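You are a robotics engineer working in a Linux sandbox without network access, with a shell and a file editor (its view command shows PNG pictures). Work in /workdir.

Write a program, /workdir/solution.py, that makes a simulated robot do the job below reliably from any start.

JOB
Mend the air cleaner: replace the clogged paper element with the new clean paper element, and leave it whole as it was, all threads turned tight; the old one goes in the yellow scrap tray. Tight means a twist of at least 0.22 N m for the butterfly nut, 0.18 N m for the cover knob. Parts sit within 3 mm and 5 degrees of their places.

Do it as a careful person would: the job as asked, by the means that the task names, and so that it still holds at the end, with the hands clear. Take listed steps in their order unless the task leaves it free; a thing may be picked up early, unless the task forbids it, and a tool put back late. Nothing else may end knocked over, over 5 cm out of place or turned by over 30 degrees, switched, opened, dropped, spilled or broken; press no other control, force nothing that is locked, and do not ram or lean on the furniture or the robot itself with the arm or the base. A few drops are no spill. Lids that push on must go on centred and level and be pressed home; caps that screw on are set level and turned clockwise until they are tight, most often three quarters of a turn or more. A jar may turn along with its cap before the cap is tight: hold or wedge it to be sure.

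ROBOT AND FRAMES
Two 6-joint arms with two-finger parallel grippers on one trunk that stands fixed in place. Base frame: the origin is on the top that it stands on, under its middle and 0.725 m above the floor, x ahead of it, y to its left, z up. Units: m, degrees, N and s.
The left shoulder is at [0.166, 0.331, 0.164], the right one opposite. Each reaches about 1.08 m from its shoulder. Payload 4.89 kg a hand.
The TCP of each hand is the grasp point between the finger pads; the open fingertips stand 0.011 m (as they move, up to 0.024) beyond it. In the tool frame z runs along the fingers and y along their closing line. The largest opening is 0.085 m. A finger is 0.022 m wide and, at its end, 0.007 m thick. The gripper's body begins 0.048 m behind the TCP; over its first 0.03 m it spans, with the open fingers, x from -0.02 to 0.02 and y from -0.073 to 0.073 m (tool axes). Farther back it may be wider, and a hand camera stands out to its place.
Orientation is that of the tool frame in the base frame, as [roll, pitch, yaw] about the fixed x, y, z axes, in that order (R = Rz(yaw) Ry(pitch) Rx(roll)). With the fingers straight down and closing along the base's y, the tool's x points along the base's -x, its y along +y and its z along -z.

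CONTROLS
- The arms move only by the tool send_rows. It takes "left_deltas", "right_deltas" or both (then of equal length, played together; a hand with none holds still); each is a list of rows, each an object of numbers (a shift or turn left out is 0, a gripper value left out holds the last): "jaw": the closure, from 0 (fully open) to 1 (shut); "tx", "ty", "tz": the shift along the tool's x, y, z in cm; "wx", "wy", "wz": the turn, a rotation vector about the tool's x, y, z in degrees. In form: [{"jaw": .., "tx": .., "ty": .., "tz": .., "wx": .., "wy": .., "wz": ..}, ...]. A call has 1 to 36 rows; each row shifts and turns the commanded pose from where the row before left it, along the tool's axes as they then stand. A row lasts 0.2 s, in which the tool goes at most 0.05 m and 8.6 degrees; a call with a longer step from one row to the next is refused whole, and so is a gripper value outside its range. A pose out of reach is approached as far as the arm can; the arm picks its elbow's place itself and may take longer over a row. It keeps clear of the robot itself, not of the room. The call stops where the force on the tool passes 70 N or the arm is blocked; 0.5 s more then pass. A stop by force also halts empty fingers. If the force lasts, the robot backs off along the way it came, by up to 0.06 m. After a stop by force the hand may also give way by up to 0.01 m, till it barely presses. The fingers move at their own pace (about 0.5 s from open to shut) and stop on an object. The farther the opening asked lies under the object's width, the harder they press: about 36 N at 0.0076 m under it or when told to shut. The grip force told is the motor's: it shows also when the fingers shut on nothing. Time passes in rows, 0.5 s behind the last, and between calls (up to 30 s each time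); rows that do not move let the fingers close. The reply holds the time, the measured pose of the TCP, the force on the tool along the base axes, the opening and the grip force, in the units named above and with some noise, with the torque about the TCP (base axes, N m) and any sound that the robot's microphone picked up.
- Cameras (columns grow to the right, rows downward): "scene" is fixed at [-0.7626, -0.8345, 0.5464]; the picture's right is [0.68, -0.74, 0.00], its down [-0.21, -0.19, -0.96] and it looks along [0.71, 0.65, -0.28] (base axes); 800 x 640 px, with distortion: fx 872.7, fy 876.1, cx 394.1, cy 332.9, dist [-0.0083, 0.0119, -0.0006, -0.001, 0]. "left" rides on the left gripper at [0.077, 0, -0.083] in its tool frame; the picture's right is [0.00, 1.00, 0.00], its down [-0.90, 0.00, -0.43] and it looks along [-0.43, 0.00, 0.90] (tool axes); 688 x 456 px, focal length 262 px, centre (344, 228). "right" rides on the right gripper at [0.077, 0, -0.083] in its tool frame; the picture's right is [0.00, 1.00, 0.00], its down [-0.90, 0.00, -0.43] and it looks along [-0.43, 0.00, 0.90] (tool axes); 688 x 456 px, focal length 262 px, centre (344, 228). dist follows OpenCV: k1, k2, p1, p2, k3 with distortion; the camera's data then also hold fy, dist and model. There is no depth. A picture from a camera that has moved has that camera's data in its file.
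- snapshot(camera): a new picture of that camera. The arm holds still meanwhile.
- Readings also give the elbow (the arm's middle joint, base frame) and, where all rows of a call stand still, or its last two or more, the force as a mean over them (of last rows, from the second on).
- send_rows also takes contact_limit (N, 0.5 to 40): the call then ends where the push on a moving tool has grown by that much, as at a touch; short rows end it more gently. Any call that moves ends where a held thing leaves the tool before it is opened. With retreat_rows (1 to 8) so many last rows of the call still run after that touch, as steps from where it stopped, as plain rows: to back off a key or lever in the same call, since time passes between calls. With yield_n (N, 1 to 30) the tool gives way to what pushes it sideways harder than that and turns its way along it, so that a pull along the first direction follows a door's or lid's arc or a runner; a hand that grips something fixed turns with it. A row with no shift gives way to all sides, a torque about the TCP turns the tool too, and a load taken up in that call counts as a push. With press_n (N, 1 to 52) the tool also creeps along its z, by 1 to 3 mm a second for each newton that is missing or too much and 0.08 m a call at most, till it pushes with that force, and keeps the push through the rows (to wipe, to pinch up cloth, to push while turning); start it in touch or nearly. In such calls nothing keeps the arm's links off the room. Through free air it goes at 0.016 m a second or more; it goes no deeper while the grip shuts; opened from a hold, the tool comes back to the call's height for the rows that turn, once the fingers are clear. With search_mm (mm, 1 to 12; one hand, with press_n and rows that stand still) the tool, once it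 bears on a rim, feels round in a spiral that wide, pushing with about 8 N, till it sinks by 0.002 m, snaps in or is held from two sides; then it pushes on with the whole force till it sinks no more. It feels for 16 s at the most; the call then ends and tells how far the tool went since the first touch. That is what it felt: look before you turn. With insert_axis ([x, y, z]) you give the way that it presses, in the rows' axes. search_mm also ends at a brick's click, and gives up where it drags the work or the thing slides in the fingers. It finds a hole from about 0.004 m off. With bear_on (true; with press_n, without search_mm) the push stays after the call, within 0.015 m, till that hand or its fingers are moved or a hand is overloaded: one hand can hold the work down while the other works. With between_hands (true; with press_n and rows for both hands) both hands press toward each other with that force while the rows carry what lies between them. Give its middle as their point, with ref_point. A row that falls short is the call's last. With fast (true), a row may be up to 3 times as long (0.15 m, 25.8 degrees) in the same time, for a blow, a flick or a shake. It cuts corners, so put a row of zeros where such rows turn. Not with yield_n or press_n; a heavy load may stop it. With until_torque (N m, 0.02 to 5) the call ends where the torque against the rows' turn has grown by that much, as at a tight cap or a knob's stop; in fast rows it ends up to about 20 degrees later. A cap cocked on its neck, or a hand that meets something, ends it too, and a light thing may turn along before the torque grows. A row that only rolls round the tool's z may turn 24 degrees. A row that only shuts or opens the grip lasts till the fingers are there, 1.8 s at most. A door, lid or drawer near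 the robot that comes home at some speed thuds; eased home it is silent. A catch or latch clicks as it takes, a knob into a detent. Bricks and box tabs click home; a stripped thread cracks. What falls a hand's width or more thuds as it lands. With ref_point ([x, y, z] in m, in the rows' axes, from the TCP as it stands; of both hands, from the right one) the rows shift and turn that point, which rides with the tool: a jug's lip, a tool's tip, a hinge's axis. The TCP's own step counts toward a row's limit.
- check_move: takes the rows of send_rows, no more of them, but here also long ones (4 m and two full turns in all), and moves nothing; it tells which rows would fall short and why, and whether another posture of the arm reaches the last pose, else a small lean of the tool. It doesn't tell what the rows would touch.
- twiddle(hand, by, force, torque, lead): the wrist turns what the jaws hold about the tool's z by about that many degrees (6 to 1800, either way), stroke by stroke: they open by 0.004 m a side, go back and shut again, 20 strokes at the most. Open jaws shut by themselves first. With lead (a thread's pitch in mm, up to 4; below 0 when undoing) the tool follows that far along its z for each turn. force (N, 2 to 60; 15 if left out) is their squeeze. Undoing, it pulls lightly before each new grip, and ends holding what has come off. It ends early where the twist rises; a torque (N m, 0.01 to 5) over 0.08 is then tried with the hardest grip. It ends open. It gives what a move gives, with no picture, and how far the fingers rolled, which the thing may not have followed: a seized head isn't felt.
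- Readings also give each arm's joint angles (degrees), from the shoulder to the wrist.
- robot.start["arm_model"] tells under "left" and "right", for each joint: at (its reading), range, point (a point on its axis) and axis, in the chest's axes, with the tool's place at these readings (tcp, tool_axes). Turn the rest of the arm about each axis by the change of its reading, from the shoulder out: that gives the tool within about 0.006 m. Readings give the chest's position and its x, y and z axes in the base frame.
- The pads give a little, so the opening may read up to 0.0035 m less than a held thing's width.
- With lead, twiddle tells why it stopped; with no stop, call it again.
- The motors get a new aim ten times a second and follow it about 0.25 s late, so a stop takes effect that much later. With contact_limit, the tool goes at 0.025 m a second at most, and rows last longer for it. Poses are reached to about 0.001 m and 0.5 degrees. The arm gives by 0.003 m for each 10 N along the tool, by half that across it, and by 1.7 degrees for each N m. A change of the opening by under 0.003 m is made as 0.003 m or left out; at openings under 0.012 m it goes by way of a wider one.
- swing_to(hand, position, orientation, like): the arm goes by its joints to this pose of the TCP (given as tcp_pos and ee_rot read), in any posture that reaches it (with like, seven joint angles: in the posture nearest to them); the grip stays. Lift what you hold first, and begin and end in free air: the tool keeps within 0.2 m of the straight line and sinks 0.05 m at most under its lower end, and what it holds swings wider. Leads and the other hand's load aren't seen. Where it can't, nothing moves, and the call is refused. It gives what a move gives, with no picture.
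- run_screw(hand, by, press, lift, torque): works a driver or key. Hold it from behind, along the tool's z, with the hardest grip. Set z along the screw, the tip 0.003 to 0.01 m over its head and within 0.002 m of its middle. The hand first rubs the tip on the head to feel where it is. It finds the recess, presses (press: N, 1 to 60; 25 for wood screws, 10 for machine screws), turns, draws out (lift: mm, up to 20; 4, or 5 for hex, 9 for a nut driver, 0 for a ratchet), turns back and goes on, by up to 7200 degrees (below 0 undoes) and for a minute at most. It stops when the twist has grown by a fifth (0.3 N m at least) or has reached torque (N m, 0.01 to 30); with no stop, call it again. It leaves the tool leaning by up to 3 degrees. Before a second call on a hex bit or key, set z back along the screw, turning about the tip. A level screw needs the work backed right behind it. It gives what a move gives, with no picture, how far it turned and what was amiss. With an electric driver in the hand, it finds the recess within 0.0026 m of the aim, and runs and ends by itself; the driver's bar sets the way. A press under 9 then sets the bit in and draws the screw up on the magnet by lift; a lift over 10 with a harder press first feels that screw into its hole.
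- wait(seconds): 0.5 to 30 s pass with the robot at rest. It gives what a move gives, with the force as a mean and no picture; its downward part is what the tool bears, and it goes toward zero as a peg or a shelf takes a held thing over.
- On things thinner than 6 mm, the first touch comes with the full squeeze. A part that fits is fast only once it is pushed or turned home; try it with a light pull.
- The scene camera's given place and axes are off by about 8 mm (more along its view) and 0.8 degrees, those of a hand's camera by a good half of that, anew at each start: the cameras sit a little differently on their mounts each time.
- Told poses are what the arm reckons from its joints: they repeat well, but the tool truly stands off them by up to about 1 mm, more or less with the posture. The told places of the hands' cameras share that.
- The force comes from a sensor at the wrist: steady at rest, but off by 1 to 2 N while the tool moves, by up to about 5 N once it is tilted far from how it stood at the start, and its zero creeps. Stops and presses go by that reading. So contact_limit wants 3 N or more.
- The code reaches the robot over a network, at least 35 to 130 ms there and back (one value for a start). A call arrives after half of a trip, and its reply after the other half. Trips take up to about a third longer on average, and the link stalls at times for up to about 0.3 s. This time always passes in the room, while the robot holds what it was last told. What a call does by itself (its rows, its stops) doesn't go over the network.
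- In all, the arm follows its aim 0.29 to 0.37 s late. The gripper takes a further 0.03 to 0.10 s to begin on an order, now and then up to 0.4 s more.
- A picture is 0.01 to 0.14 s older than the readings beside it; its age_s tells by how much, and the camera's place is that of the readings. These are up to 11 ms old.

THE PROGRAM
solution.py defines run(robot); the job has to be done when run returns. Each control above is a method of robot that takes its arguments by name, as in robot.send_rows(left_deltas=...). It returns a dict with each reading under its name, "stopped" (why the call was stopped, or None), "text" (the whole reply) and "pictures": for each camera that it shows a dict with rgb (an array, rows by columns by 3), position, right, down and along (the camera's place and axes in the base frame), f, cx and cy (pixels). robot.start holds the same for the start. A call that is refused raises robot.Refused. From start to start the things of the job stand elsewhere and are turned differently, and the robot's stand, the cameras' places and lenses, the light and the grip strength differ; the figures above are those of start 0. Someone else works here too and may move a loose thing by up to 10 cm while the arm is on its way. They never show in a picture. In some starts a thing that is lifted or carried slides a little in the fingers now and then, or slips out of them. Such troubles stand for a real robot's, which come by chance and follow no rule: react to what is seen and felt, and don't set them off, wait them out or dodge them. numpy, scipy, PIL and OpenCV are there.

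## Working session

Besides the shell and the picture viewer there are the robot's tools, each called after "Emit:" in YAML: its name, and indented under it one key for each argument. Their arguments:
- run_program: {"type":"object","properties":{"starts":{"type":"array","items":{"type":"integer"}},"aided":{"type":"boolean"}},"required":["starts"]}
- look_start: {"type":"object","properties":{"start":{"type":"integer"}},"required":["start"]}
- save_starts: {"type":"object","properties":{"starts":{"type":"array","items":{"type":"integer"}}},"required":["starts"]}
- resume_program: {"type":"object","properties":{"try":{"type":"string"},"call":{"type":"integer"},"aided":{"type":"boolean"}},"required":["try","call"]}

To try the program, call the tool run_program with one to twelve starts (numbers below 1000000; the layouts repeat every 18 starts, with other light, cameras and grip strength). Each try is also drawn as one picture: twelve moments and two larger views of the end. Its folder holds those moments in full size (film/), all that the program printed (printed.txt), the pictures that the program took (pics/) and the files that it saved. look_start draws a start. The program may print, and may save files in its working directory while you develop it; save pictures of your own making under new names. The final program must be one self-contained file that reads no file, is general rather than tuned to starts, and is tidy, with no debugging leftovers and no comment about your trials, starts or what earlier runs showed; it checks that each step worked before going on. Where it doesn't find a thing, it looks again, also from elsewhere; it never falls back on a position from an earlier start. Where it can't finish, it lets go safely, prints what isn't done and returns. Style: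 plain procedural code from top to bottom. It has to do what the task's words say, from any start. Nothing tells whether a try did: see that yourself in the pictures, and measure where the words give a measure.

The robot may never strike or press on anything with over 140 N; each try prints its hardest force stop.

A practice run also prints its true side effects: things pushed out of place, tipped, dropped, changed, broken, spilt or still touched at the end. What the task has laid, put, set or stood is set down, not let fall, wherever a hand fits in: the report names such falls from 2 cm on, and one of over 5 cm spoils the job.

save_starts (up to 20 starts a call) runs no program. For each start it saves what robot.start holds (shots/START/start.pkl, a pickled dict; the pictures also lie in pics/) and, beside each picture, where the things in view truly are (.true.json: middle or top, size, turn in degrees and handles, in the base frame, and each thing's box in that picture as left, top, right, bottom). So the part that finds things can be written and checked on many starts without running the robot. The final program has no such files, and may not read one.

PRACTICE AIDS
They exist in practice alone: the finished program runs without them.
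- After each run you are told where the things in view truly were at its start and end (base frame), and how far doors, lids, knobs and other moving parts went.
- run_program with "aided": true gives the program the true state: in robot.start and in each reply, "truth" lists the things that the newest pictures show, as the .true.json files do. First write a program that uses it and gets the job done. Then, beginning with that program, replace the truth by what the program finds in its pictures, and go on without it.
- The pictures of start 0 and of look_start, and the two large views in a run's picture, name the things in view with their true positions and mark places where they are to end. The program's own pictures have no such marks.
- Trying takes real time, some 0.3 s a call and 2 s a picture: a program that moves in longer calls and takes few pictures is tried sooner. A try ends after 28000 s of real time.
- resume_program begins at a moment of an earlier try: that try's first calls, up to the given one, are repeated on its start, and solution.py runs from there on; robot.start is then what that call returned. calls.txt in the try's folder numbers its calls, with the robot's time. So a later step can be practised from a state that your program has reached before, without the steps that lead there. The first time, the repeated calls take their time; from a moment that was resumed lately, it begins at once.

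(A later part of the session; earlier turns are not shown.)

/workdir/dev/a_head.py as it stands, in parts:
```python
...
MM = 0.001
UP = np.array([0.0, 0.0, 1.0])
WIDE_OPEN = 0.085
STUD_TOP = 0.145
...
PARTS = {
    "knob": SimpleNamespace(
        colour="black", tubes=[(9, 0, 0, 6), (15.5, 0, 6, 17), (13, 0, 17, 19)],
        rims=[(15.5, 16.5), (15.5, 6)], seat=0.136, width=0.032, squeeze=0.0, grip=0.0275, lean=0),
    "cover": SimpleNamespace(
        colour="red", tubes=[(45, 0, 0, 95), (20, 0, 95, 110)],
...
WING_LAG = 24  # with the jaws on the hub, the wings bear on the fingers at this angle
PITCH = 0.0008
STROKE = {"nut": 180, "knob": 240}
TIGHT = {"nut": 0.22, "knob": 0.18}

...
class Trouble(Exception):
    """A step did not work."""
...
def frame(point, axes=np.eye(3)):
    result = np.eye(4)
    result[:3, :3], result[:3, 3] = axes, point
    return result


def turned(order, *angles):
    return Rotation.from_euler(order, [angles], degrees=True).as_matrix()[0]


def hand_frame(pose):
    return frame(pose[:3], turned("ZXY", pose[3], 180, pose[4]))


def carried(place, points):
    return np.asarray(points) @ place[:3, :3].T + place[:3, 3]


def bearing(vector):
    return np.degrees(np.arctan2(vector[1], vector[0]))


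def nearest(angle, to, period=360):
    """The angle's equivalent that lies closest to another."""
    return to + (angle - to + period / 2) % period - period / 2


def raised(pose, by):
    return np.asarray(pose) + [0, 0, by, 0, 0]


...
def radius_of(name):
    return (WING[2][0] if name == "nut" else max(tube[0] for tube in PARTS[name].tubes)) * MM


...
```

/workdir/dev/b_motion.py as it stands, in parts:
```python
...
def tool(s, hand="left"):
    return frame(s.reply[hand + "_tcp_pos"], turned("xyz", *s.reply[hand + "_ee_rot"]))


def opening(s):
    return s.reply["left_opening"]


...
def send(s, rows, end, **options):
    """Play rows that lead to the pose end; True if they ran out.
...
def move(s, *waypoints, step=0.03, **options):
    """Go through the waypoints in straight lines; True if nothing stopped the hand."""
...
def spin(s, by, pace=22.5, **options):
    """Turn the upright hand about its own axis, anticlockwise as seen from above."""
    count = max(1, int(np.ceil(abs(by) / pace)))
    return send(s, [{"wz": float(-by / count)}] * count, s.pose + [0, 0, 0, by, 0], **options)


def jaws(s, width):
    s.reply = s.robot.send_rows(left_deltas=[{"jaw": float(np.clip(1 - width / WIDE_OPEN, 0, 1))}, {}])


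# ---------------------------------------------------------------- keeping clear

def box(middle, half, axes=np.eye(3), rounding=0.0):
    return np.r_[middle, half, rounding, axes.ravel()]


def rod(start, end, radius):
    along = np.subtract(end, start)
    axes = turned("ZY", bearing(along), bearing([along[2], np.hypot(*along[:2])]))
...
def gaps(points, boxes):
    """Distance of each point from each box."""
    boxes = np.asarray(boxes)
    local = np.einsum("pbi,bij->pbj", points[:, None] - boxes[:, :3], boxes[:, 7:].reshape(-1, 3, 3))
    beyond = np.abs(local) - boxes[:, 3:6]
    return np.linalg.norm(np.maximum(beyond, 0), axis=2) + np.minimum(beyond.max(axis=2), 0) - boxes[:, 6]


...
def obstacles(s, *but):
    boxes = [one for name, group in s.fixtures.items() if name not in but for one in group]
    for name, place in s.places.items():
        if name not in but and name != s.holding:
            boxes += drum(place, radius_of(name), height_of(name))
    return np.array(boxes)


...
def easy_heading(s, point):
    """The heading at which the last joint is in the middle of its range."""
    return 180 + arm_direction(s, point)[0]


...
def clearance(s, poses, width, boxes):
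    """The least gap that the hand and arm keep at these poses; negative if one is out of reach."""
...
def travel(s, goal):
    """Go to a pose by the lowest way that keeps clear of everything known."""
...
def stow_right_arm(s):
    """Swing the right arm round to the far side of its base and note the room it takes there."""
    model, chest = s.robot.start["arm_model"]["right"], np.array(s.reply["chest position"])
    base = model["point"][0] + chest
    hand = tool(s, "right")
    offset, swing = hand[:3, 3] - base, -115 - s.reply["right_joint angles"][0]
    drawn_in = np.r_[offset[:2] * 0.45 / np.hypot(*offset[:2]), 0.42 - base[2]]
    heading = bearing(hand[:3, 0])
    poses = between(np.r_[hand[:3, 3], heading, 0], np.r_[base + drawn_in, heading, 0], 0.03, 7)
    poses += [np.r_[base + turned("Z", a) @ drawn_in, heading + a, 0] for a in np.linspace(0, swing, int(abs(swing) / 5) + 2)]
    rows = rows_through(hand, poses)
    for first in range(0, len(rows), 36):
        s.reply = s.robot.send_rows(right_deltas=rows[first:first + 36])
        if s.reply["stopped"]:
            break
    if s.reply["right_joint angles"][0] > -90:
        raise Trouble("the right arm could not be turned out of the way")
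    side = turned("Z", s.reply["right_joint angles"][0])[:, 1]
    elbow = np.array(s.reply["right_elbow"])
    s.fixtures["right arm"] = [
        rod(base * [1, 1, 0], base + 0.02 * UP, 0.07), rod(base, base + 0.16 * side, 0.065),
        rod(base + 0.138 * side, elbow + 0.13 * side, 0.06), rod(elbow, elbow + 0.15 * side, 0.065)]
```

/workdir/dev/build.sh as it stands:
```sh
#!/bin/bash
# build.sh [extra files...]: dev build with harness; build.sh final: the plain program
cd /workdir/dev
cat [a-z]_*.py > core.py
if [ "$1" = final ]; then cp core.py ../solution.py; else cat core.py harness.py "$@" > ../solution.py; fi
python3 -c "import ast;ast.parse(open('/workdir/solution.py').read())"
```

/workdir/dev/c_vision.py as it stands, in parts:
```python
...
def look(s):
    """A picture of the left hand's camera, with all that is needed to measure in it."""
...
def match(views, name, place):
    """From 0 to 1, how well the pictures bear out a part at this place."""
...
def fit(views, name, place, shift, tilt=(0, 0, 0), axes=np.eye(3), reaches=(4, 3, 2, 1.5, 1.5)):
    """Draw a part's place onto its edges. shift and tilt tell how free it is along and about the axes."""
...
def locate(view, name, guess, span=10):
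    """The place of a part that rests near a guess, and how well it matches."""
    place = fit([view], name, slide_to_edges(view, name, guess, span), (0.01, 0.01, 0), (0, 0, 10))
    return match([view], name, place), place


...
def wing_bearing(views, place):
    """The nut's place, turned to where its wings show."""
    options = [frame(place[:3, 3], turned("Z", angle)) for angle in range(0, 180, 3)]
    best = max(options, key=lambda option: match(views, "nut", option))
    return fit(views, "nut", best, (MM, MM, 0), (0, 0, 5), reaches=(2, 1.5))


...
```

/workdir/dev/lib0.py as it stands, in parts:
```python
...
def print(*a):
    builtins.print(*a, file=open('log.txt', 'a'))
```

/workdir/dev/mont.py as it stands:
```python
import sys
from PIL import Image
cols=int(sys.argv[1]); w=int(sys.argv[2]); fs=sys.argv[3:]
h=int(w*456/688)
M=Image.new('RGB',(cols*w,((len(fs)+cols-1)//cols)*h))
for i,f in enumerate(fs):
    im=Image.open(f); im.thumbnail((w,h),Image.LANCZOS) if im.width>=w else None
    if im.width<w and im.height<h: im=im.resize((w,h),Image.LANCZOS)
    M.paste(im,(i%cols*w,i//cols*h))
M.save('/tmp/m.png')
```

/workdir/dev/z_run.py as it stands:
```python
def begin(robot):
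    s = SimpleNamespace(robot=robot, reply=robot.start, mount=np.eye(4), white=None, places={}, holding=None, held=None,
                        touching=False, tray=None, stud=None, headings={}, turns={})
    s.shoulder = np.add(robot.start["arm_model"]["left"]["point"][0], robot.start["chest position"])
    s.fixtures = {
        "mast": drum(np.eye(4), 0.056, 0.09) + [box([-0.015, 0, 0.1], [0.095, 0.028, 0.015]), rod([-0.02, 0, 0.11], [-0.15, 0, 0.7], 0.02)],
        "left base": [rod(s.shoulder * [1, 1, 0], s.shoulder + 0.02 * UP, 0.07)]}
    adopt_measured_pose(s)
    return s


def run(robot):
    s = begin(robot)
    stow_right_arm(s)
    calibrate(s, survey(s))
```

```bash
cd /workdir; python3 -c "
import pickle,numpy as np
for k in (0,2,7,13):
    s=pickle.load(open(f'runs/012_start{k}/shots.pkl','rb'))[0]['reply']
    print(k,s['right_tcp_pos'],s['right_joint angles'],s['right_elbow'])
"; for k in 0 2 7 13; do head -2 runs/012_start$k/log.txt | cut -c1-330; done; python3 dev/mont.py 4 400 shots/{1,2,3,5,7,9,13,17}/pics/000_scene.png
```

```text
0 [0.0789, -0.869, 0.42] [-105.1, -7.5, 0.0, 86.2, 78.6, 89.7, -0.7] [0.081, -0.3681, 0.585]
2 [-0.0367, -0.8594, 0.4158] [-115.2, -8.5, 0.0, 89.0, 84.1, 98.2, 25.7] [0.0929, -0.366, 0.5841]
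7 [0.0753, -0.8689, 0.4206] [-105.8, -7.4, 0.0, 86.0, 78.2, 89.4, -0.8] [0.0819, -0.369, 0.585]
13 [0.1319, -0.8692, 0.4208] [-98.4, -6.7, 0.0, 85.4, 78.5, 89.3, 0.7] [0.0739, -0.372, 0.5859]
    .1 t=6.1 send  p=[0.438, 0.6618, 0.352] y=180.0 F=[0.7, 0.9, -0.3] Tz=0.0 o=0.0852 g=0.0 STOP the force on the tool passed its limit at 70 N (the readings ['the right wrist leant on something, up to 28 N']
    .2 t=10.3 send  p=[0.3, 0.2597, 0.4203] y=179.8 F=[1.4, 0.3, 0.9] Tz=0.01 o=0.0852 g=0.0  
    .1 t=8.0 send  p=[0.4906, 0.4638, 0.3312] y=180.0 F=[-0.1, -0.1, 0.3] Tz=0.02 o=0.0852 g=0.1  ['the right wrist leant on something, up to 15 N']
    .2 t=8.9 send  p=[0.4907, 0.4638, 0.3312] y=180.0 F=[-0.1, 0.5, -0.2] Tz=0.01 o=0.0852 g=0.0  ['the right wrist leant on something, up to 13 N']
    .1 t=6.0 send  p=[0.419, 0.3722, 0.3993] y=-180.0 F=[0.1, 0.3, -0.2] Tz=0.0 o=0.0853 g=0.1 STOP the arm was blocked; the commanded pose is now the measured  ['the right wrist leant on something, up to 97 N', 'head pan, tilt: [1.5, 69.6]']
    .2 t=8.4 send  p=[0.3002, 0.2601, 0.4197] y=-180.0 F=[-0.2, -0.1, 0.3] Tz=0.01 o=0.0853 g=0.0  ['the right wrist leant on something, up to 14 N', 'head pan, tilt: [1.5, 69.6]']
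    .1 t=6.3 send  p=[0.4083, 0.5543, 0.4236] y=180.0 F=[0.0, -0.4, 0.5] Tz=0.0 o=0.085 g=0.1 STOP the arm was blocked (hand on something outside); the command ['the right wrist leant on something, up to 44 N', 'head pan, tilt: [-9.4, 65.6]', 'hardest press of base, trunk or arm so far: 44 N']
    .2 t=9.6 send  p=[0.2995, 0.2601, 0.4205] y=180.0 F=[-0.3, 0.3, -0.1] Tz=0.0 o=0.085 g=0.0  ['head pan, tilt: [-9.4, 65.6]', 'hardest press of base, trunk or arm so far: 44 N']
```

View /tmp/m.png

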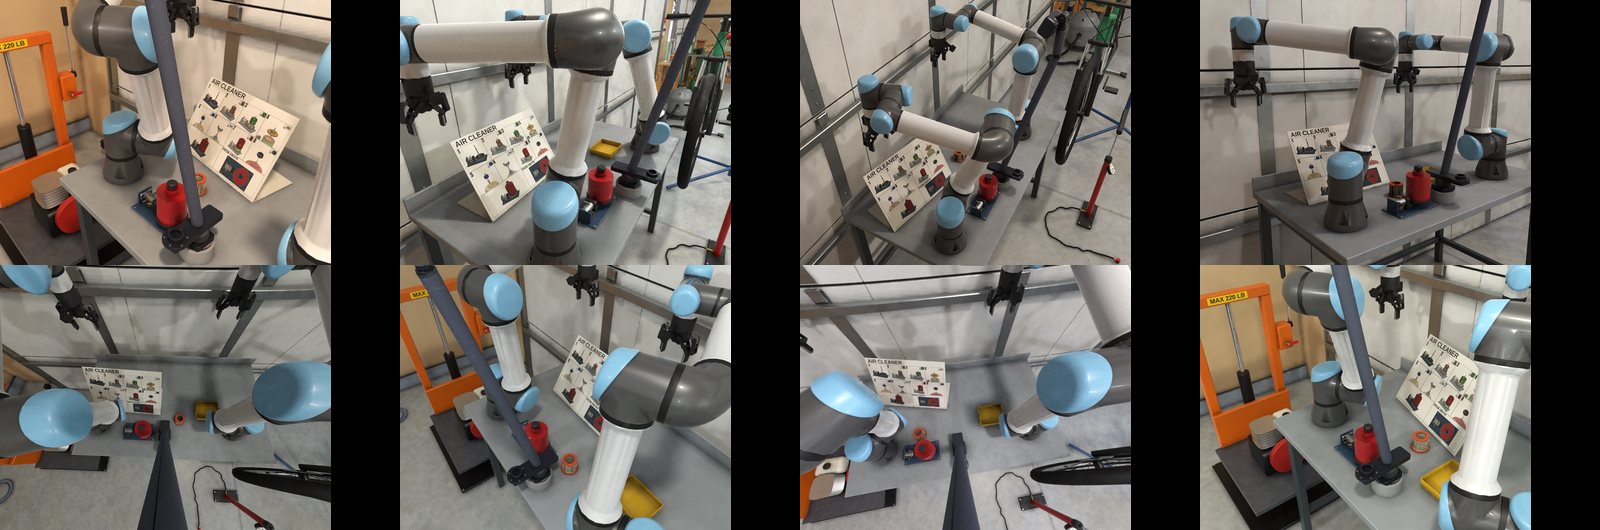

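```bash
cd /workdir/dev; python3 - <<'E'
import re
p='b_motion.py'; t=open(p).read()
t=t.replace('"""Swing the right arm round to the far side of its base and note the room it takes there."""','"""Fold the right arm up over its base, turn it away from the work and note the room it takes."""')
t=t.replace('-115 - s.reply','-85 - s.reply').replace('offset[:2] * 0.45 / np.hypot(*offset[:2]), 0.42 - base[2]','offset[:2] * 0.36 / np.hypot(*offset[:2]), 0.62 - base[2]')
t=t.replace('''        if s.reply["stopped"]:
            break
    if s.reply["right_joint angles"][0] > -90:
        raise Trouble("the right arm could not be turned out of the way")
''','''        if s.reply["stopped"]:
            raise Trouble("the right arm could not be turned out of the way")
''')
t=t.replace('''def jaws(s, width):
    s.reply = s.robot.send_rows(left_deltas=[{"jaw": float(np.clip(1 - width / WIDE_OPEN, 0, 1))}, {}])
''','''def jaws(s, width):
    s.reply = s.robot.send_rows(left_deltas=[{"jaw": float(np.clip(1 - width / WIDE_OPEN, 0, 1))}, {}])


def feel(s, count=1):
    """The upward force and the torque about the vertical on the resting hand, as means of so many readings."""
    readings = []
    for _ in range(count):
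        s.reply = s.robot.wait(seconds=0.5)
        readings.append((s.reply["left_ft_force"][2], s.reply["left_ft_torque"][2]))
    return np.mean(readings, axis=0)
''')
open(p,'w').write(t)
p='a_head.py'; t=open(p).read()
t=t.replace('STROKE = {"nut": 180, "knob": 240}\n','')
open(p,'w').write(t)
E
cat > e_handling.py <<'E'
# ---------------------------------------------------------------- handling parts

def wide_for(name):
    return min(max(PARTS[name].width + 0.025, 0.052), WIDE_OPEN)


def on_stud(s, place):
    return np.hypot(*(place[:2, 3] - s.stud[:2])) < 0.008


def grip_pose(name, foot, heading):
    return np.r_[foot + PARTS[name].grip * UP, heading, PARTS[name].lean]


def standing_pose(s, foot, heading):
    """The hand's pose that holds its load upright with the foot at a point."""
    pose = np.r_[0, 0, 0, heading, bearing([-s.held[2, 2], s.held[0, 2]])]
    pose[:3] = foot - carried(hand_frame(pose), s.held[:3, 3])
    return pose


def roomiest(s, name, poses):
    """Of some poses, the one with the most room to come down to it and open the fingers; and that room."""
    boxes = obstacles(s, name)

    def merit(pose):
        room = clearance(s, [raised(pose, by) for by in (0, 0.03, 0.07, 0.12)], wide_for(name), boxes)
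        return min(room, 0.03) - 3e-5 * abs(pose[3] - easy_heading(s, pose[:3])), room
    (_, room), pose = max(((merit(pose), pose) for pose in poses), key=lambda option: option[0])
    return pose, room


def free_spot(s, name):
    """A pose that stands the held part on the bench, well away from all else."""
    spots = np.array([(x, y, 0) for x in np.arange(0.1, 0.43, 0.015) for y in np.arange(-0.33, 0.2, 0.015)])
    boxes = obstacles(s, name)
    space = np.min([gaps(spots + z * UP, boxes).min(axis=1) - more for z, more in ((0.005, 0), (0.1, 0.03))], axis=0)
    merit = np.minimum(space - radius_of(name), 0.1 if name == "cover" else 0.06) - 0.05 * np.linalg.norm(spots - s.stud, axis=1)
    for foot in spots[np.argsort(-merit)][:200]:
        headings = easy_heading(s, foot) + np.arange(-90, 91, 30)
        pose, room = roomiest(s, name, [standing_pose(s, foot, heading) for heading in headings])
        if room > 0.02:
            return foot, pose[3]
    raise Trouble(f"there is no room to put the {name} down")


def check_hold(s):
    """Measure in a picture how the load sits in the fingers."""
    name, view = s.holding, look(s)
    place = fit([view], name, view.hand @ s.held, (3 * MM, 0.3 * MM, 0.3 * MM), (0, 1, 10 * (name == "nut")), turned("Z", s.pose[3]))
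    score = match([view], name, place)
    if score < 0.3 or opening(s) < PARTS[name].width - 0.008:
        s.holding = None
        raise Trouble(f"the {name} is no longer in the fingers")
    s.held = np.linalg.inv(view.hand) @ place
    return score


def close_on(s, name, squeeze):
    s.touching = True
    jaws(s, squeeze)
    if abs(opening(s) - PARTS[name].width) > 0.005:
        raise Trouble(f"the fingers did not close on the {name}")
    s.holding, s.held = name, np.linalg.inv(tool(s)) @ s.places[name]


def release(s):
    name = s.holding
    s.places[name] = tool(s) @ s.held
    jaws(s, wide_for(name))
    s.holding, s.touching = None, False


def find(s, name):
    """Look at a part from where the hand is, and note its place."""
    view = look(s)
    score, place = locate(view, name, s.places[name])
    if name == "nut":
        place = wing_bearing([view], place)
        score = match([view], name, place)
    if score < 0.35:
        raise Trouble(f"the {name} is not where it was")
    s.places[name] = place
    return score


def grasp(s, name):
    """Take a part up from the bench."""
    def best_pose():
        place = s.places[name]
        easy = easy_heading(s, place[:3, 3])
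        headings = easy + np.arange(-135, 136, 15)
        if name == "nut":
            headings = nearest(bearing(place[:3, 0]) - WING_LAG, easy, 180) + np.array([-180, 0, 180])
        return roomiest(s, name, [grip_pose(name, place[:3, 3], heading) for heading in headings])[0]
    jaws(s, wide_for(name))
    travel(s, raised(best_pose(), 0.035))
    find(s, name)
    pose = best_pose()
    if not (move(s, raised(pose, 0.035)) and move(s, pose, contact_limit=6)):
        raise Trouble(f"the fingers met something on their way to the {name}")
    close_on(s, name, PARTS[name].squeeze)
    s.touching = False
    if not move(s, raised(pose, 0.02), step=0.01):
        raise Trouble(f"the {name} could not be lifted")
    check_hold(s)


def set_down(s, foot, heading):
    name = s.holding
    travel(s, raised(standing_pose(s, foot, heading), 0.035))
    check_hold(s)
    move(s, raised(standing_pose(s, foot, heading), 0.02))
    s.touching = True
    move(s, raised(standing_pose(s, foot, heading), -MM), contact_limit=5)
    if (tool(s) @ s.held)[2, 3] > foot[2] + 0.008:
        raise Trouble(f"something is in the way of the {name}")
    release(s)
    s.places[name] = frame(foot, turned("Z", bearing(s.places[name][:3, 0])))
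    move(s, raised(s.pose, 0.035))
    find(s, name)


E
cat > f_job.py <<'E'
# ---------------------------------------------------------------- the job

def stroke_start(s, name, undoing):
    """The heading at which a half turn of the knob or nut begins."""
    heading = easy_heading(s, s.stud) + (-100 if undoing else 80)
    if name == "nut":
        return nearest(bearing(s.places[name][:3, 0]) + (WING_LAG if undoing else -WING_LAG), heading + (70 if undoing else -70), 180)
    return heading


def unscrew(s, name):
    """Undo the knob or nut by half turns, till a light pull lifts it."""
    end = easy_heading(s, s.stud) + 80
    s.turns[name] = 0
    while s.turns[name] < 12:
        slack = feel(s)[0]
        close_on(s, name, 0)
        s.turns[name] += (end - s.pose[3]) / 360
        if not spin(s, end - s.pose[3]):
            raise Trouble(f"the {name} could not be turned: {s.reply['stopped']}")
        low = raised(s.pose, PITCH / 2)
        move(s, raised(low, 3.5 * MM))
        if slack - feel(s)[0] < 3:
            return
        move(s, low)
        release(s)
        spin(s, -180)
    raise Trouble(f"the {name} does not come off")


def take_off(s, name):
    part = PARTS[name]
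    jaws(s, wide_for(name))
    pose = grip_pose(name, s.stud + part.seat * UP, easy_heading(s, s.stud))
    travel(s, raised(pose, max(STUD_TOP + 0.02 - pose[2], 0.035)))
    find(s, name)
    if name in TIGHT:
        pose[3] = stroke_start(s, name, True)
        spin(s, pose[3] - s.pose[3])
    if not move(s, pose, contact_limit=6):
        raise Trouble(f"the fingers met something on their way to the {name}")
    if name in TIGHT:
        unscrew(s, name)
    else:
        close_on(s, name, {"seal": 0, "foam": 0.068}.get(name, part.squeeze))
    if not move(s, raised(s.pose, STUD_TOP + 0.012 - part.seat), contact_limit=40 if name == "seal" else 20):
        raise Trouble(f"the {name} did not come off the stud")
    s.touching = False
    check_hold(s)
    if name == "old element":
        headings = easy_heading(s, s.tray[:3, 3]) + np.arange(-135, 136, 15)
        set_down(s, s.tray[:3, 3], roomiest(s, name, [standing_pose(s, s.tray[:3, 3] + 0.05 * UP, heading) for heading in headings])[0][3])
    else:
        set_down(s, *free_spot(s, name))


def lower_onto_stud(s, heading):
    """Bring the held part down the stud to its seat, or a threaded one to the start of its thread."""
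    name = s.holding
    goal = PARTS[name].seat + s.turns.get(name, 0) * PITCH
    travel(s, standing_pose(s, s.stud + (STUD_TOP + 0.02) * UP, heading))
    check_hold(s)
    move(s, standing_pose(s, s.stud + (STUD_TOP + 0.008) * UP, heading))
    s.touching = True
    if name == "seal":
        move(s, standing_pose(s, s.stud + (STUD_TOP - 0.006) * UP, heading), contact_limit=8)
        jaws(s, 0)
    push = 30 if name == "seal" else 7
    for _ in range(4):
        left = (tool(s) @ s.held)[2, 3] - goal
        move(s, raised(s.pose, -left - 0.4 * MM * push), contact_limit=push)
        if (tool(s) @ s.held)[2, 3] - goal < 2.5 * MM:
            return
        send(s, [{}] * 3, s.pose, press_n=8, search_mm=3)
    raise Trouble(f"the {name} does not go down the stud")


def tighten(s, name, rest):
    """Turn on in small steps till the twist is well over what is asked; False if the wrist runs out first."""
    while s.pose[3] > easy_heading(s, s.stud) - 160:
        if feel(s, 3)[1] - rest > TIGHT[name] + 0.12:
            return True
        spin(s, -4)
    return False


def screw_down(s, name, rest):
    start = s.pose[3]
    move(s, np.r_[s.pose[:2], standing_pose(s, s.stud + (PARTS[name].seat + s.turns[name] * PITCH - 2 * MM) * UP, start)[2], s.pose[3:]])
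    for stroke in range(24):
        if not spin(s, -180, 12, until_torque=0.14) and tighten(s, name, rest):
            return
        release(s)
        spin(s, nearest(s.pose[3], start - 70, 180) - s.pose[3])
        move(s, grip_pose(name, s.stud + (PARTS[name].seat + max(s.turns[name] - stroke / 2 - 0.5, 0) * PITCH) * UP, s.pose[3]))
        close_on(s, name, 0)
    raise Trouble(f"the {name} does not get tight")


def sits_at(s, name):
    view = look(s)
    place = fit([view], name, frame(s.stud + PARTS[name].seat * UP, turned("Z", bearing(s.places[name][:3, 0]))), (0.5 * MM, 0.5 * MM, 5 * MM), (0, 0, 10))
    s.places[name] = place
    return match([view], name, place)


def put_on(s, name):
    grasp(s, name)
    rest = feel(s, 6 if name in TIGHT else 1)[1]
    lower_onto_stud(s, easy_heading(s, s.stud) + 80 * (name in TIGHT))
    if name in TIGHT:
        screw_down(s, name, rest)
    release(s)
    move(s, raised(s.pose, max(STUD_TOP + 0.02 - s.pose[2], 0.035)), step=0.015)
    if sits_at(s, name) < 0.3 or abs(s.places[name][2, 3] - PARTS[name].seat) > 3 * MM:
        raise Trouble(f"the {name} is not on its seat")


E
python3 - <<'E'
p='/workdir/dev/z_run.py'; t=open(p).read()
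t=t.rstrip()+'''
    for name in ("knob", "cover", "nut", "seal", "lid", "foam", "old element"):
        take_off(s, name)
    for name in ("new element", "foam", "lid", "seal", "nut", "cover", "knob"):
        put_on(s, name)
    move(s, raised(s.pose, 0.1))
'''
open(p,'w').write(t)
E
./build.sh
```

```text
(no output)
```

Emit:
run_program:
  starts: [0,13]
  aided: true

```text
start 0: the program ran to its end; ended at 552 s after 329 calls; force stops 0; side effects: none; picture: runs/013_start0/film.png
truly, at the start (base frame, m): clean paper element middle [0.191, 0.065, 0.026], turned 109.0 degrees; cleaner cover middle [0.02, 0.12, 0.081], turned -90.0 degrees; cover knob middle [0.02, 0.12, 0.146], turned -90.0 degrees; air scrap top [0.181, -0.168, 0.004], turned 24.0 degrees
truly, at the end (base frame, m): clean paper element middle [0.02, 0.12, 0.052], turned 87.0 degrees; foam sleeve middle [0.369, -0.103, 0.023], turned -65.0 degrees; rubber seal middle [0.174, -0.043, 0.005], turned -78.0 degrees; butterfly nut middle [0.129, 0.166, 0.009], turned -35.0 degrees; cover knob middle [0.19, 0.196, 0.01], turned -136.0 degrees; clogged paper element middle [0.183, -0.168, 0.03], turned -54.0 degrees; air scrap top [0.181, -0.168, 0.004], turned 24.0 degrees; yellow scrap tray middle [0.181, -0.168, 0.015], turned 24.0 degrees; air cleaner leaflet middle [0.371, 0.224, 0.133], turned -91.0 degrees
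Traceback (most recent call last):
  File "solution.py", line 1036, in run
    try: (globals().get('experiment') or _run)(_Proxy(robot))
         ~~~~~~~~~~~~~~~~~~~~~~~~~~~~~~~~~~~~~^^^^^^^^^^^^^^^
  File "solution.py", line 961, in run
    put_on(s, name)
    ~~~~~~^^^^^^^^^
  File "solution.py", line 1015, in w
    try: r = f(*a, **k)
             ~^^^^^^^^^
  File "solution.py", line 940, in put_on
    raise Trouble(f"the {name} is not on its seat")
<run_path>.Trouble: the new element is not on its seat

start 13: the program ran to its end; ended at 212 s after 134 calls; force stops 0; side effects: none; picture: runs/013_start13/film.png
truly, at the start (base frame, m): clean paper element middle [0.122, 0.213, 0.026], turned 164.0 degrees; cleaner cover middle [0.02, 0.17, 0.081], turned -90.0 degrees; cover knob middle [0.02, 0.17, 0.146], turned -90.0 degrees; air scrap top [0.17, -0.22, 0.004], turned -90.0 degrees
truly, at the end (base frame, m): clean paper element middle [0.122, 0.213, 0.026], turned 164.0 degrees; cleaner cover middle [0.018, 0.171, 0.094], turned -88.0 degrees; cover knob middle [0.175, 0.091, 0.01], turned 175.0 degrees; air scrap top [0.17, -0.22, 0.004], turned -90.0 degrees; air cleaner leaflet middle [0.399, 0.225, 0.133], turned -103.0 degrees
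Traceback (most recent call last):
  File "solution.py", line 1036, in run
    try: (globals().get('experiment') or _run)(_Proxy(robot))
         ~~~~~~~~~~~~~~~~~~~~~~~~~~~~~~~~~~~~~^^^^^^^^^^^^^^^
  File "solution.py", line 959, in run
    take_off(s, name)
    ~~~~~~~~^^^^^^^^^
  File "solution.py", line 1015, in w
    try: r = f(*a, **k)
             ~^^^^^^^^^
  File "solution.py", line 871, in take_off
    raise Trouble(f"the {name} did not come off the stud")
<run_path>.Trouble: the cover did not come off the stud
```

```bash
cd /workdir; grep -v '^    \.' runs/013_start0/log.txt | grep -v '^  ' | cut -c1-200; tail -32 runs/013_start0/log.txt | head -14| cut -c1-260; echo; tail -27 runs/013_start13/log.txt | head -14 | cut -c1-260
```

```text
[13] survey  ->   cpu=1.4
[21] calibrate  ->  mount=[-4.6  1.4 -6.7] [-0.39 -0.02 -0.08] stud=[0.0198 0.1196 0.    ] white=[1.0485 1.014  0.9396]
[21] >> take_off knob
[24] find knob -> 0.7048 c=[0.0197 0.1194 0.1455] tilt=0.0 yaw=0 err=[-0.3 -0.6 -0.5] true tilt=0 yaw=-90.0 age=0 cpu=0.0
[119] unscrew knob ->  c=[0.0197 0.1191 0.1544] tilt=0.3 yaw=-0 err=[-0.3 -0.9  0.4] true tilt=0 yaw=-99.0 age=0 held=[ 0.6 -0.8 27.4] cpu=0.2
[121] check_hold knob -> 0.5364 c=[0.0203 0.1194 0.1752] tilt=0.2 yaw=-0 err=[ 0.3 -0.6  0.2] true tilt=0 yaw=-99.0 age=0 held=[-0.4 -0.8 27.4] cpu=0.0
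[123] check_hold knob -> 0.683 c=[0.1908 0.1957 0.0449] tilt=0.1 yaw=-37 err=[ 0.8 -0.3 -0.1] true tilt=0 yaw=-136.0 age=0 held=[-0.7 -0.7 27.5] cpu=0.0
[128] find knob -> 0.6242 c=[0.1896 0.1959 0.0095] tilt=0.0 yaw=-37 err=[-0.4 -0.1 -0.5] true tilt=0 yaw=-136.0 age=0 cpu=0.0
[128] set_down  ->   cpu=0.1
[128] take_off knob ->  c=[0.1896 0.1959 0.0095] tilt=0.0 yaw=-37 err=[-0.4 -0.1 -0.5] true tilt=0 yaw=-136.0 age=0 cpu=0.4
[128] >> take_off cover
[131] find cover -> 0.7432 c=[0.0199 0.1192 0.081 ] tilt=0.0 yaw=0 err=[-0.1 -0.8 -0. ] true tilt=0 yaw=-90.0 age=0 cpu=0.0
[135] check_hold cover -> 0.7027 c=[0.0198 0.1198 0.2119] tilt=0.1 yaw=0 err=[-0.2 -0.2 -0.1] true tilt=0 yaw=-90.0 age=0 held=[  0.2  -1.  119.3] cpu=0.0
[137] check_hold cover -> 0.7682 c=[ 0.4168 -0.2692  0.0902] tilt=0.2 yaw=18 err=[-0.2 -1.2  0.2] true tilt=0 yaw=-72.0 age=0 held=[ -0.4  -0.7 119.3] cpu=0.0
[142] find cover -> 0.7767 c=[ 0.4158 -0.2691  0.055 ] tilt=0.0 yaw=18 err=[-0.2 -1.1 -0. ] true tilt=0 yaw=-72.0 age=0 cpu=0.0
[142] set_down  ->   cpu=0.2
[142] take_off cover ->  c=[ 0.4158 -0.2691  0.055 ] tilt=0.0 yaw=18 err=[-0.2 -1.1 -0. ] true tilt=0 yaw=-72.0 age=0 cpu=0.3
[142] >> take_off nut
[145] find nut -> 0.5385 c=[0.0199 0.1195 0.1085] tilt=0.0 yaw=87 err=[-0.1 -0.5  0.5] true tilt=0 yaw=-90.0 age=0 cpu=0.1
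[248] unscrew nut ->  c=[0.0201 0.119  0.1166] tilt=0.1 yaw=169 err=[ 0.1 -1.  -0.4] true tilt=0 yaw=-12.0 age=0 held=[ 0.3 -0.9 26.6] cpu=0.2
[250] check_hold nut -> 0.3854 c=[0.0197 0.1189 0.174 ] tilt=0.0 yaw=168 err=[ 0.7 -1.1  0. ] true tilt=0 yaw=-12.0 age=0 held=[ 0.2 -0.9 26.6] cpu=0.0
[252] check_hold nut -> 0.3439 c=[0.1298 0.165  0.044 ] tilt=0.1 yaw=144 err=[-0.2 -1.   0. ] true tilt=0 yaw=-35.0 age=0 held=[ 0.  -1.1 26.6] cpu=0.0
[257] find nut -> 0.6736 c=[0.1294 0.1655 0.0085] tilt=0.0 yaw=145 err=[ 0.4 -0.5 -0.5] true tilt=0 yaw=-35.0 age=0 cpu=0.1
[257] set_down  ->   cpu=0.1
[257] take_off nut ->  c=[0.1294 0.1655 0.0085] tilt=0.0 yaw=145 err=[ 0.4 -0.5 -0.5] true tilt=0 yaw=-35.0 age=0 cpu=0.7
[257] >> take_off seal
[260] find seal -> 0.6426 c=[0.0199 0.1197 0.0955] tilt=0.0 yaw=-0 err=[-0.1 -0.3  0.5] true tilt=0 yaw=-90.0 age=0 cpu=0.0
[264] check_hold seal -> 0.5166 c=[0.0195 0.1198 0.1612] tilt=0.6 yaw=-0 err=[-0.5 -0.2  0.2] true tilt=0 yaw=-90.0 age=0 held=[-0.1 -0.2 26.1] cpu=0.0
[266] check_hold seal -> 0.5663 c=[ 0.1754 -0.0451  0.0398] tilt=0.1 yaw=11 err=[ 0.4 -1.1 -0.2] true tilt=1 yaw=-79.0 age=0 held=[-0.8 -0.2 26.1] cpu=0.0
[271] find seal -> 0.8263 c=[ 0.1742 -0.044   0.0045] tilt=0.0 yaw=11 err=[ 0.2 -1.  -0.5] true tilt=0 yaw=-78.0 age=0 cpu=0.0
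[271] set_down  ->   cpu=0.1
[271] take_off seal ->  c=[ 0.1742 -0.044   0.0045] tilt=0.0 yaw=11 err=[ 0.2 -1.  -0.5] true tilt=0 yaw=-78.0 age=0 cpu=0.5
[271] >> take_off lid
[274] find lid -> 0.6665 c=[0.0193 0.1193 0.0845] tilt=0.0 yaw=-0 err=[-0.7 -0.7 -0.5] true tilt=0 yaw=-90.0 age=0 cpu=0.0
[278] check_hold lid -> 0.7372 c=[0.0203 0.1183 0.163 ] tilt=0.7 yaw=-0 err=[ 0.3 -1.7 -2. ] true tilt=0 yaw=-82.0 age=0 held=[-1.6 -0.  28.7] cpu=0.0
[280] check_hold lid -> 0.7501 c=[ 0.2656 -0.2705  0.0421] tilt=0.3 yaw=8 err=[ 0.6 -1.5 -1.9] true tilt=1 yaw=-74.0 age=0 held=[-2.1  0.  28.5] cpu=0.0
[285] find lid -> 0.8227 c=[ 0.2643 -0.2687  0.0065] tilt=0.0 yaw=8 err=[ 0.3 -0.7 -0.5] true tilt=0 yaw=-74.0 age=0 cpu=0.0
[285] set_down  ->   cpu=0.6
[285] take_off lid ->  c=[ 0.2643 -0.2687  0.0065] tilt=0.0 yaw=8 err=[ 0.3 -0.7 -0.5] true tilt=0 yaw=-74.0 age=0 cpu=1.0
[285] >> take_off foam
[288] find foam -> 0.6531 c=[0.0192 0.1185 0.053 ] tilt=0.0 yaw=0 err=[ 0.2 -1.5  0. ] true tilt=0 yaw=-90.0 age=0 cpu=0.0
[292] check_hold foam -> 0.8306 c=[0.0194 0.1193 0.1803] tilt=0.5 yaw=-0 err=[ 0.4 -1.7  0.3] true tilt=0 yaw=-90.0 age=0 held=[-22.4  -0.4  30.9] cpu=0.0
[294] check_hold foam -> 0.8264 c=[ 0.3702 -0.1046  0.0576] tilt=0.5 yaw=24 err=[ 1.2 -1.6  0.6] true tilt=1 yaw=-65.0 age=0 held=[-22.6  -0.3  30.7] cpu=0.0
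[299] find foam -> 0.8641 c=[ 0.3692 -0.1046  0.023 ] tilt=0.0 yaw=24 err=[ 0.2 -1.6  0. ] true tilt=0 yaw=-65.0 age=0 cpu=0.0
[299] set_down  ->   cpu=0.2
[299] take_off foam ->  c=[ 0.3692 -0.1046  0.023 ] tilt=0.0 yaw=24 err=[ 0.2 -1.6  0. ] true tilt=0 yaw=-65.0 age=0 cpu=0.3
[299] >> take_off old element
[302] find old element -> 0.8926 c=[0.0195 0.1191 0.052 ] tilt=0.0 yaw=-0 err=[-0.5 -0.9 -0. ] true tilt=0 yaw=-90.0 age=0 cpu=0.0
[306] check_hold old element -> 0.8681 c=[0.0198 0.12   0.183 ] tilt=1.5 yaw=0 err=[-0.2 -0.   0. ] true tilt=0 yaw=-90.0 age=0 held=[-26.1  -0.2  39.7] cpu=0.0
[308] check_hold old element -> 0.8809 c=[ 0.1824 -0.1688  0.0648] tilt=0.4 yaw=36 err=[ 0.4 -0.8 -0.2] true tilt=1 yaw=-54.0 age=0 held=[-26.   -0.8  39.7] cpu=0.0
[313] find old element -> 0.8949 c=[ 0.1837 -0.1685  0.03  ] tilt=0.0 yaw=36 err=[ 0.7 -0.5  0. ] true tilt=0 yaw=-54.0 age=0 cpu=0.0
[313] set_down  ->   cpu=0.1
[313] take_off old element ->  c=[ 0.1837 -0.1685  0.03  ] tilt=0.0 yaw=36 err=[ 0.7 -0.5  0. ] true tilt=0 yaw=-54.0 age=0 cpu=0.2
[313] >> put_on new element
[316] find new element -> 0.9252 c=[0.1909 0.064  0.026 ] tilt=0.0 yaw=0 err=[-0.1 -1.   0. ] true tilt=0 yaw=109.0 age=0 cpu=0.0
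[321] check_hold new element -> 0.8915 c=[0.1905 0.0638 0.045 ] tilt=0.2 yaw=-0 err=[ 0.5 -1.2  0. ] true tilt=0 yaw=109.0 age=0 held=[-27.3  -0.2  39.3] cpu=0.0
[321] grasp new element ->  c=[0.1905 0.0638 0.045 ] tilt=0.2 yaw=-0 err=[ 0.5 -1.2  0. ] true tilt=0 yaw=109.0 age=0 held=[-27.3  -0.2  39.3] cpu=0.1
[324] check_hold new element -> 0.8636 c=[0.0199 0.1193 0.1904] tilt=0.2 yaw=-22 err=[-0.1 -0.7 -0.6] true tilt=0 yaw=88.0 age=0 held=[-27.    0.   39.7] cpu=0.0
[326] lower_onto_stud new element ->  c=[0.0196 0.1196 0.0515] tilt=0.1 yaw=-22 err=[-0.4 -0.4 -0.5] true tilt=0 yaw=87.0 age=0 held=[-27.    0.   39.7] cpu=0.1
[329] sits_at new element -> 0.9012 c=[0.0195 0.1191 0.0554] tilt=0.0 yaw=-22 err=[-0.5 -0.9  3.4] true tilt=0 yaw=87.0 age=0 cpu=0.0
[329] !! put_on new element: Trouble('the new element is not on its seat')
Traceback (most recent call last):
<run_path>.Trouble: the new element is not on its seat

    .315 t=529.4 send  p=[0.1907, 0.0641, 0.082] y=131.4 F=[-0.6, 0.7, -2.1] Tz=-0.01 o=0.0819 g=0.1  
[316] find new element -> 0.9252 c=[0.1909 0.064  0.026 ] tilt=0.0 yaw=0 err=[-0.1 -1.   0. ] true tilt=0 yaw=109.0 age=0 cpu=0.0
    .317 t=530.7 send  p=[0.1907, 0.0641, 0.082] y=131.4 F=[-0.5, 0.7, -2.1] Tz=-0.01 o=0.0819 g=0.0  
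    .318 t=533.1 send {'contact_limit': 6} p=[0.1911, 0.0636, 0.0473] y=131.4 F=[0.0, 1.7, -0.7] Tz=0.08 o=0.0819 g=0.0  
    .319 t=534.5 jaw 0.0520  p=[0.1912, 0.0634, 0.0476] y=131.5 F=[-0.8, 2.0, 3.4] Tz=0.06 o=0.0568 g=16.9  
    .320 t=535.8 send  p=[0.1909, 0.0638, 0.0669] y=131.4 F=[0.1, 0.5, -2.5] Tz=0.01 o=0.0568 g=16.7  
[321] check_hold new element -> 0.8915 c=[0.1905 0.0638 0.045 ] tilt=0.2 yaw=-0 err=[ 0.5 -1.2  0. ] true tilt=0 yaw=109.0 age=0 held=[-27.3  -0.2  39.3] cpu=0.0
[321] grasp new element ->  c=[0.1905 0.0638 0.045 ] tilt=0.2 yaw=-0 err=[ 0.5 -1.2  0. ] true tilt=0 yaw=109.0 age=0 held=[-27.3  -0.2  39.3] cpu=0.1
    .322 t=537.1 wait {'seconds': 0.5} p=[0.191, 0.0637, 0.0669] y=131.4 F=[-0.1, 0.5, -2.5] Tz=0.0 o=0.0568 g=16.8  
    .323 t=540.6 send  p=[0.0202, 0.1186, 0.2124] y=109.7 F=[-0.5, 0.4, -2.2] Tz=-0.04 o=0.0568 g=16.9  
[324] check_hold new element -> 0.8636 c=[0.0199 0.1193 0.1904] tilt=0.2 yaw=-22 err=[-0.1 -0.7 -0.6] true tilt=0 yaw=88.0 age=0 held=[-27.    0.   39.7] cpu=0.0
    .325 t=541.9 send  p=[0.0203, 0.1184, 0.2006] y=109.2 F=[-1.2, 1.1, -1.4] Tz=-0.07 o=0.0568 g=17.1  
    .326 t=548.1 send {'contact_limit': 7} p=[0.0199, 0.1188, 0.0735] y=109.3 F=[-0.7, 0.9, -0.1] Tz=-0.04 o=0.0568 g=17.5 STOP the force on the tool changed by as much as was asked; the c 
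[326] lower_onto_stud new element ->  c=[0.0196 0.1196 0.0515] tilt=0.1 yaw=-22 err=[-0.4 -0.4 -0.5] true tilt=0 yaw=87.0 age=0 held=[-27.    0.   39.7] cpu=0.1

    .126 t=198.8 jaw 0.0570  p=[0.175, 0.0899, 0.0285] y=102.2 F=[0.0, 0.0, 1.0] Tz=0.01 o=0.0577 g=0.0  ['head pan, tilt: [-9.4, 65.6]']
    .127 t=200.2 send  p=[0.1748, 0.0899, 0.0625] y=102.2 F=[0.0, 0.2, 0.2] Tz=-0.01 o=0.0577 g=0.0  ['head pan, tilt: [-9.4, 65.6]']
[128] find knob -> 0.6705 c=[0.175  0.0911 0.0095] tilt=0.0 yaw=-92 err=[ 0.   0.1 -0.5] true tilt=0 yaw=175.0 age=0 cpu=0.0
[128] set_down  ->   cpu=0.1
[128] take_off knob ->  c=[0.175  0.0911 0.0095] tilt=0.0 yaw=-92 err=[ 0.   0.1 -0.5] true tilt=0 yaw=175.0 age=0 cpu=0.4
[128] >> take_off cover
    .129 t=201.4 jaw 0.0645  p=[0.1746, 0.09, 0.0631] y=102.2 F=[0.1, 0.4, 0.3] Tz=-0.02 o=0.0644 g=0.0  ['head pan, tilt: [-9.4, 65.6]']
    .130 t=204.6 send  p=[0.0205, 0.1711, 0.1809] y=114.0 F=[0.5, -0.4, 0.0] Tz=-0.01 o=0.0644 g=0.1  ['head pan, tilt: [-9.4, 65.6]']
[131] find cover -> 0.7394 c=[0.0197 0.1704 0.081 ] tilt=0.0 yaw=0 err=[-0.3  0.4 -0. ] true tilt=0 yaw=-90.0 age=0 cpu=0.0
    .132 t=207.0 send {'contact_limit': 6} p=[0.0204, 0.1708, 0.1462] y=114.0 F=[0.7, 0.0, 0.7] Tz=0.02 o=0.0644 g=0.1  ['head pan, tilt: [-9.4, 65.6]']
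    .133 t=208.6 jaw 0.0000  p=[0.0204, 0.1708, 0.1463] y=114.0 F=[-0.1, 0.4, 1.3] Tz=0.01 o=0.0398 g=36.0  ['head pan, tilt: [-9.4, 65.6]']
    .134 t=212.4 send {'contact_limit': 20} p=[0.02, 0.1706, 0.2274] y=114.0 F=[-0.1, 0.3, -0.1] Tz=-0.01 o=0.0 g=29.2 STOP the held thing left the tool; the commanded pose is now the  ['head pan, tilt: [-9.4, 65.6]']
[134] !! take_off cover: Trouble('the cover did not come off the stud')
Traceback (most recent call last):
```

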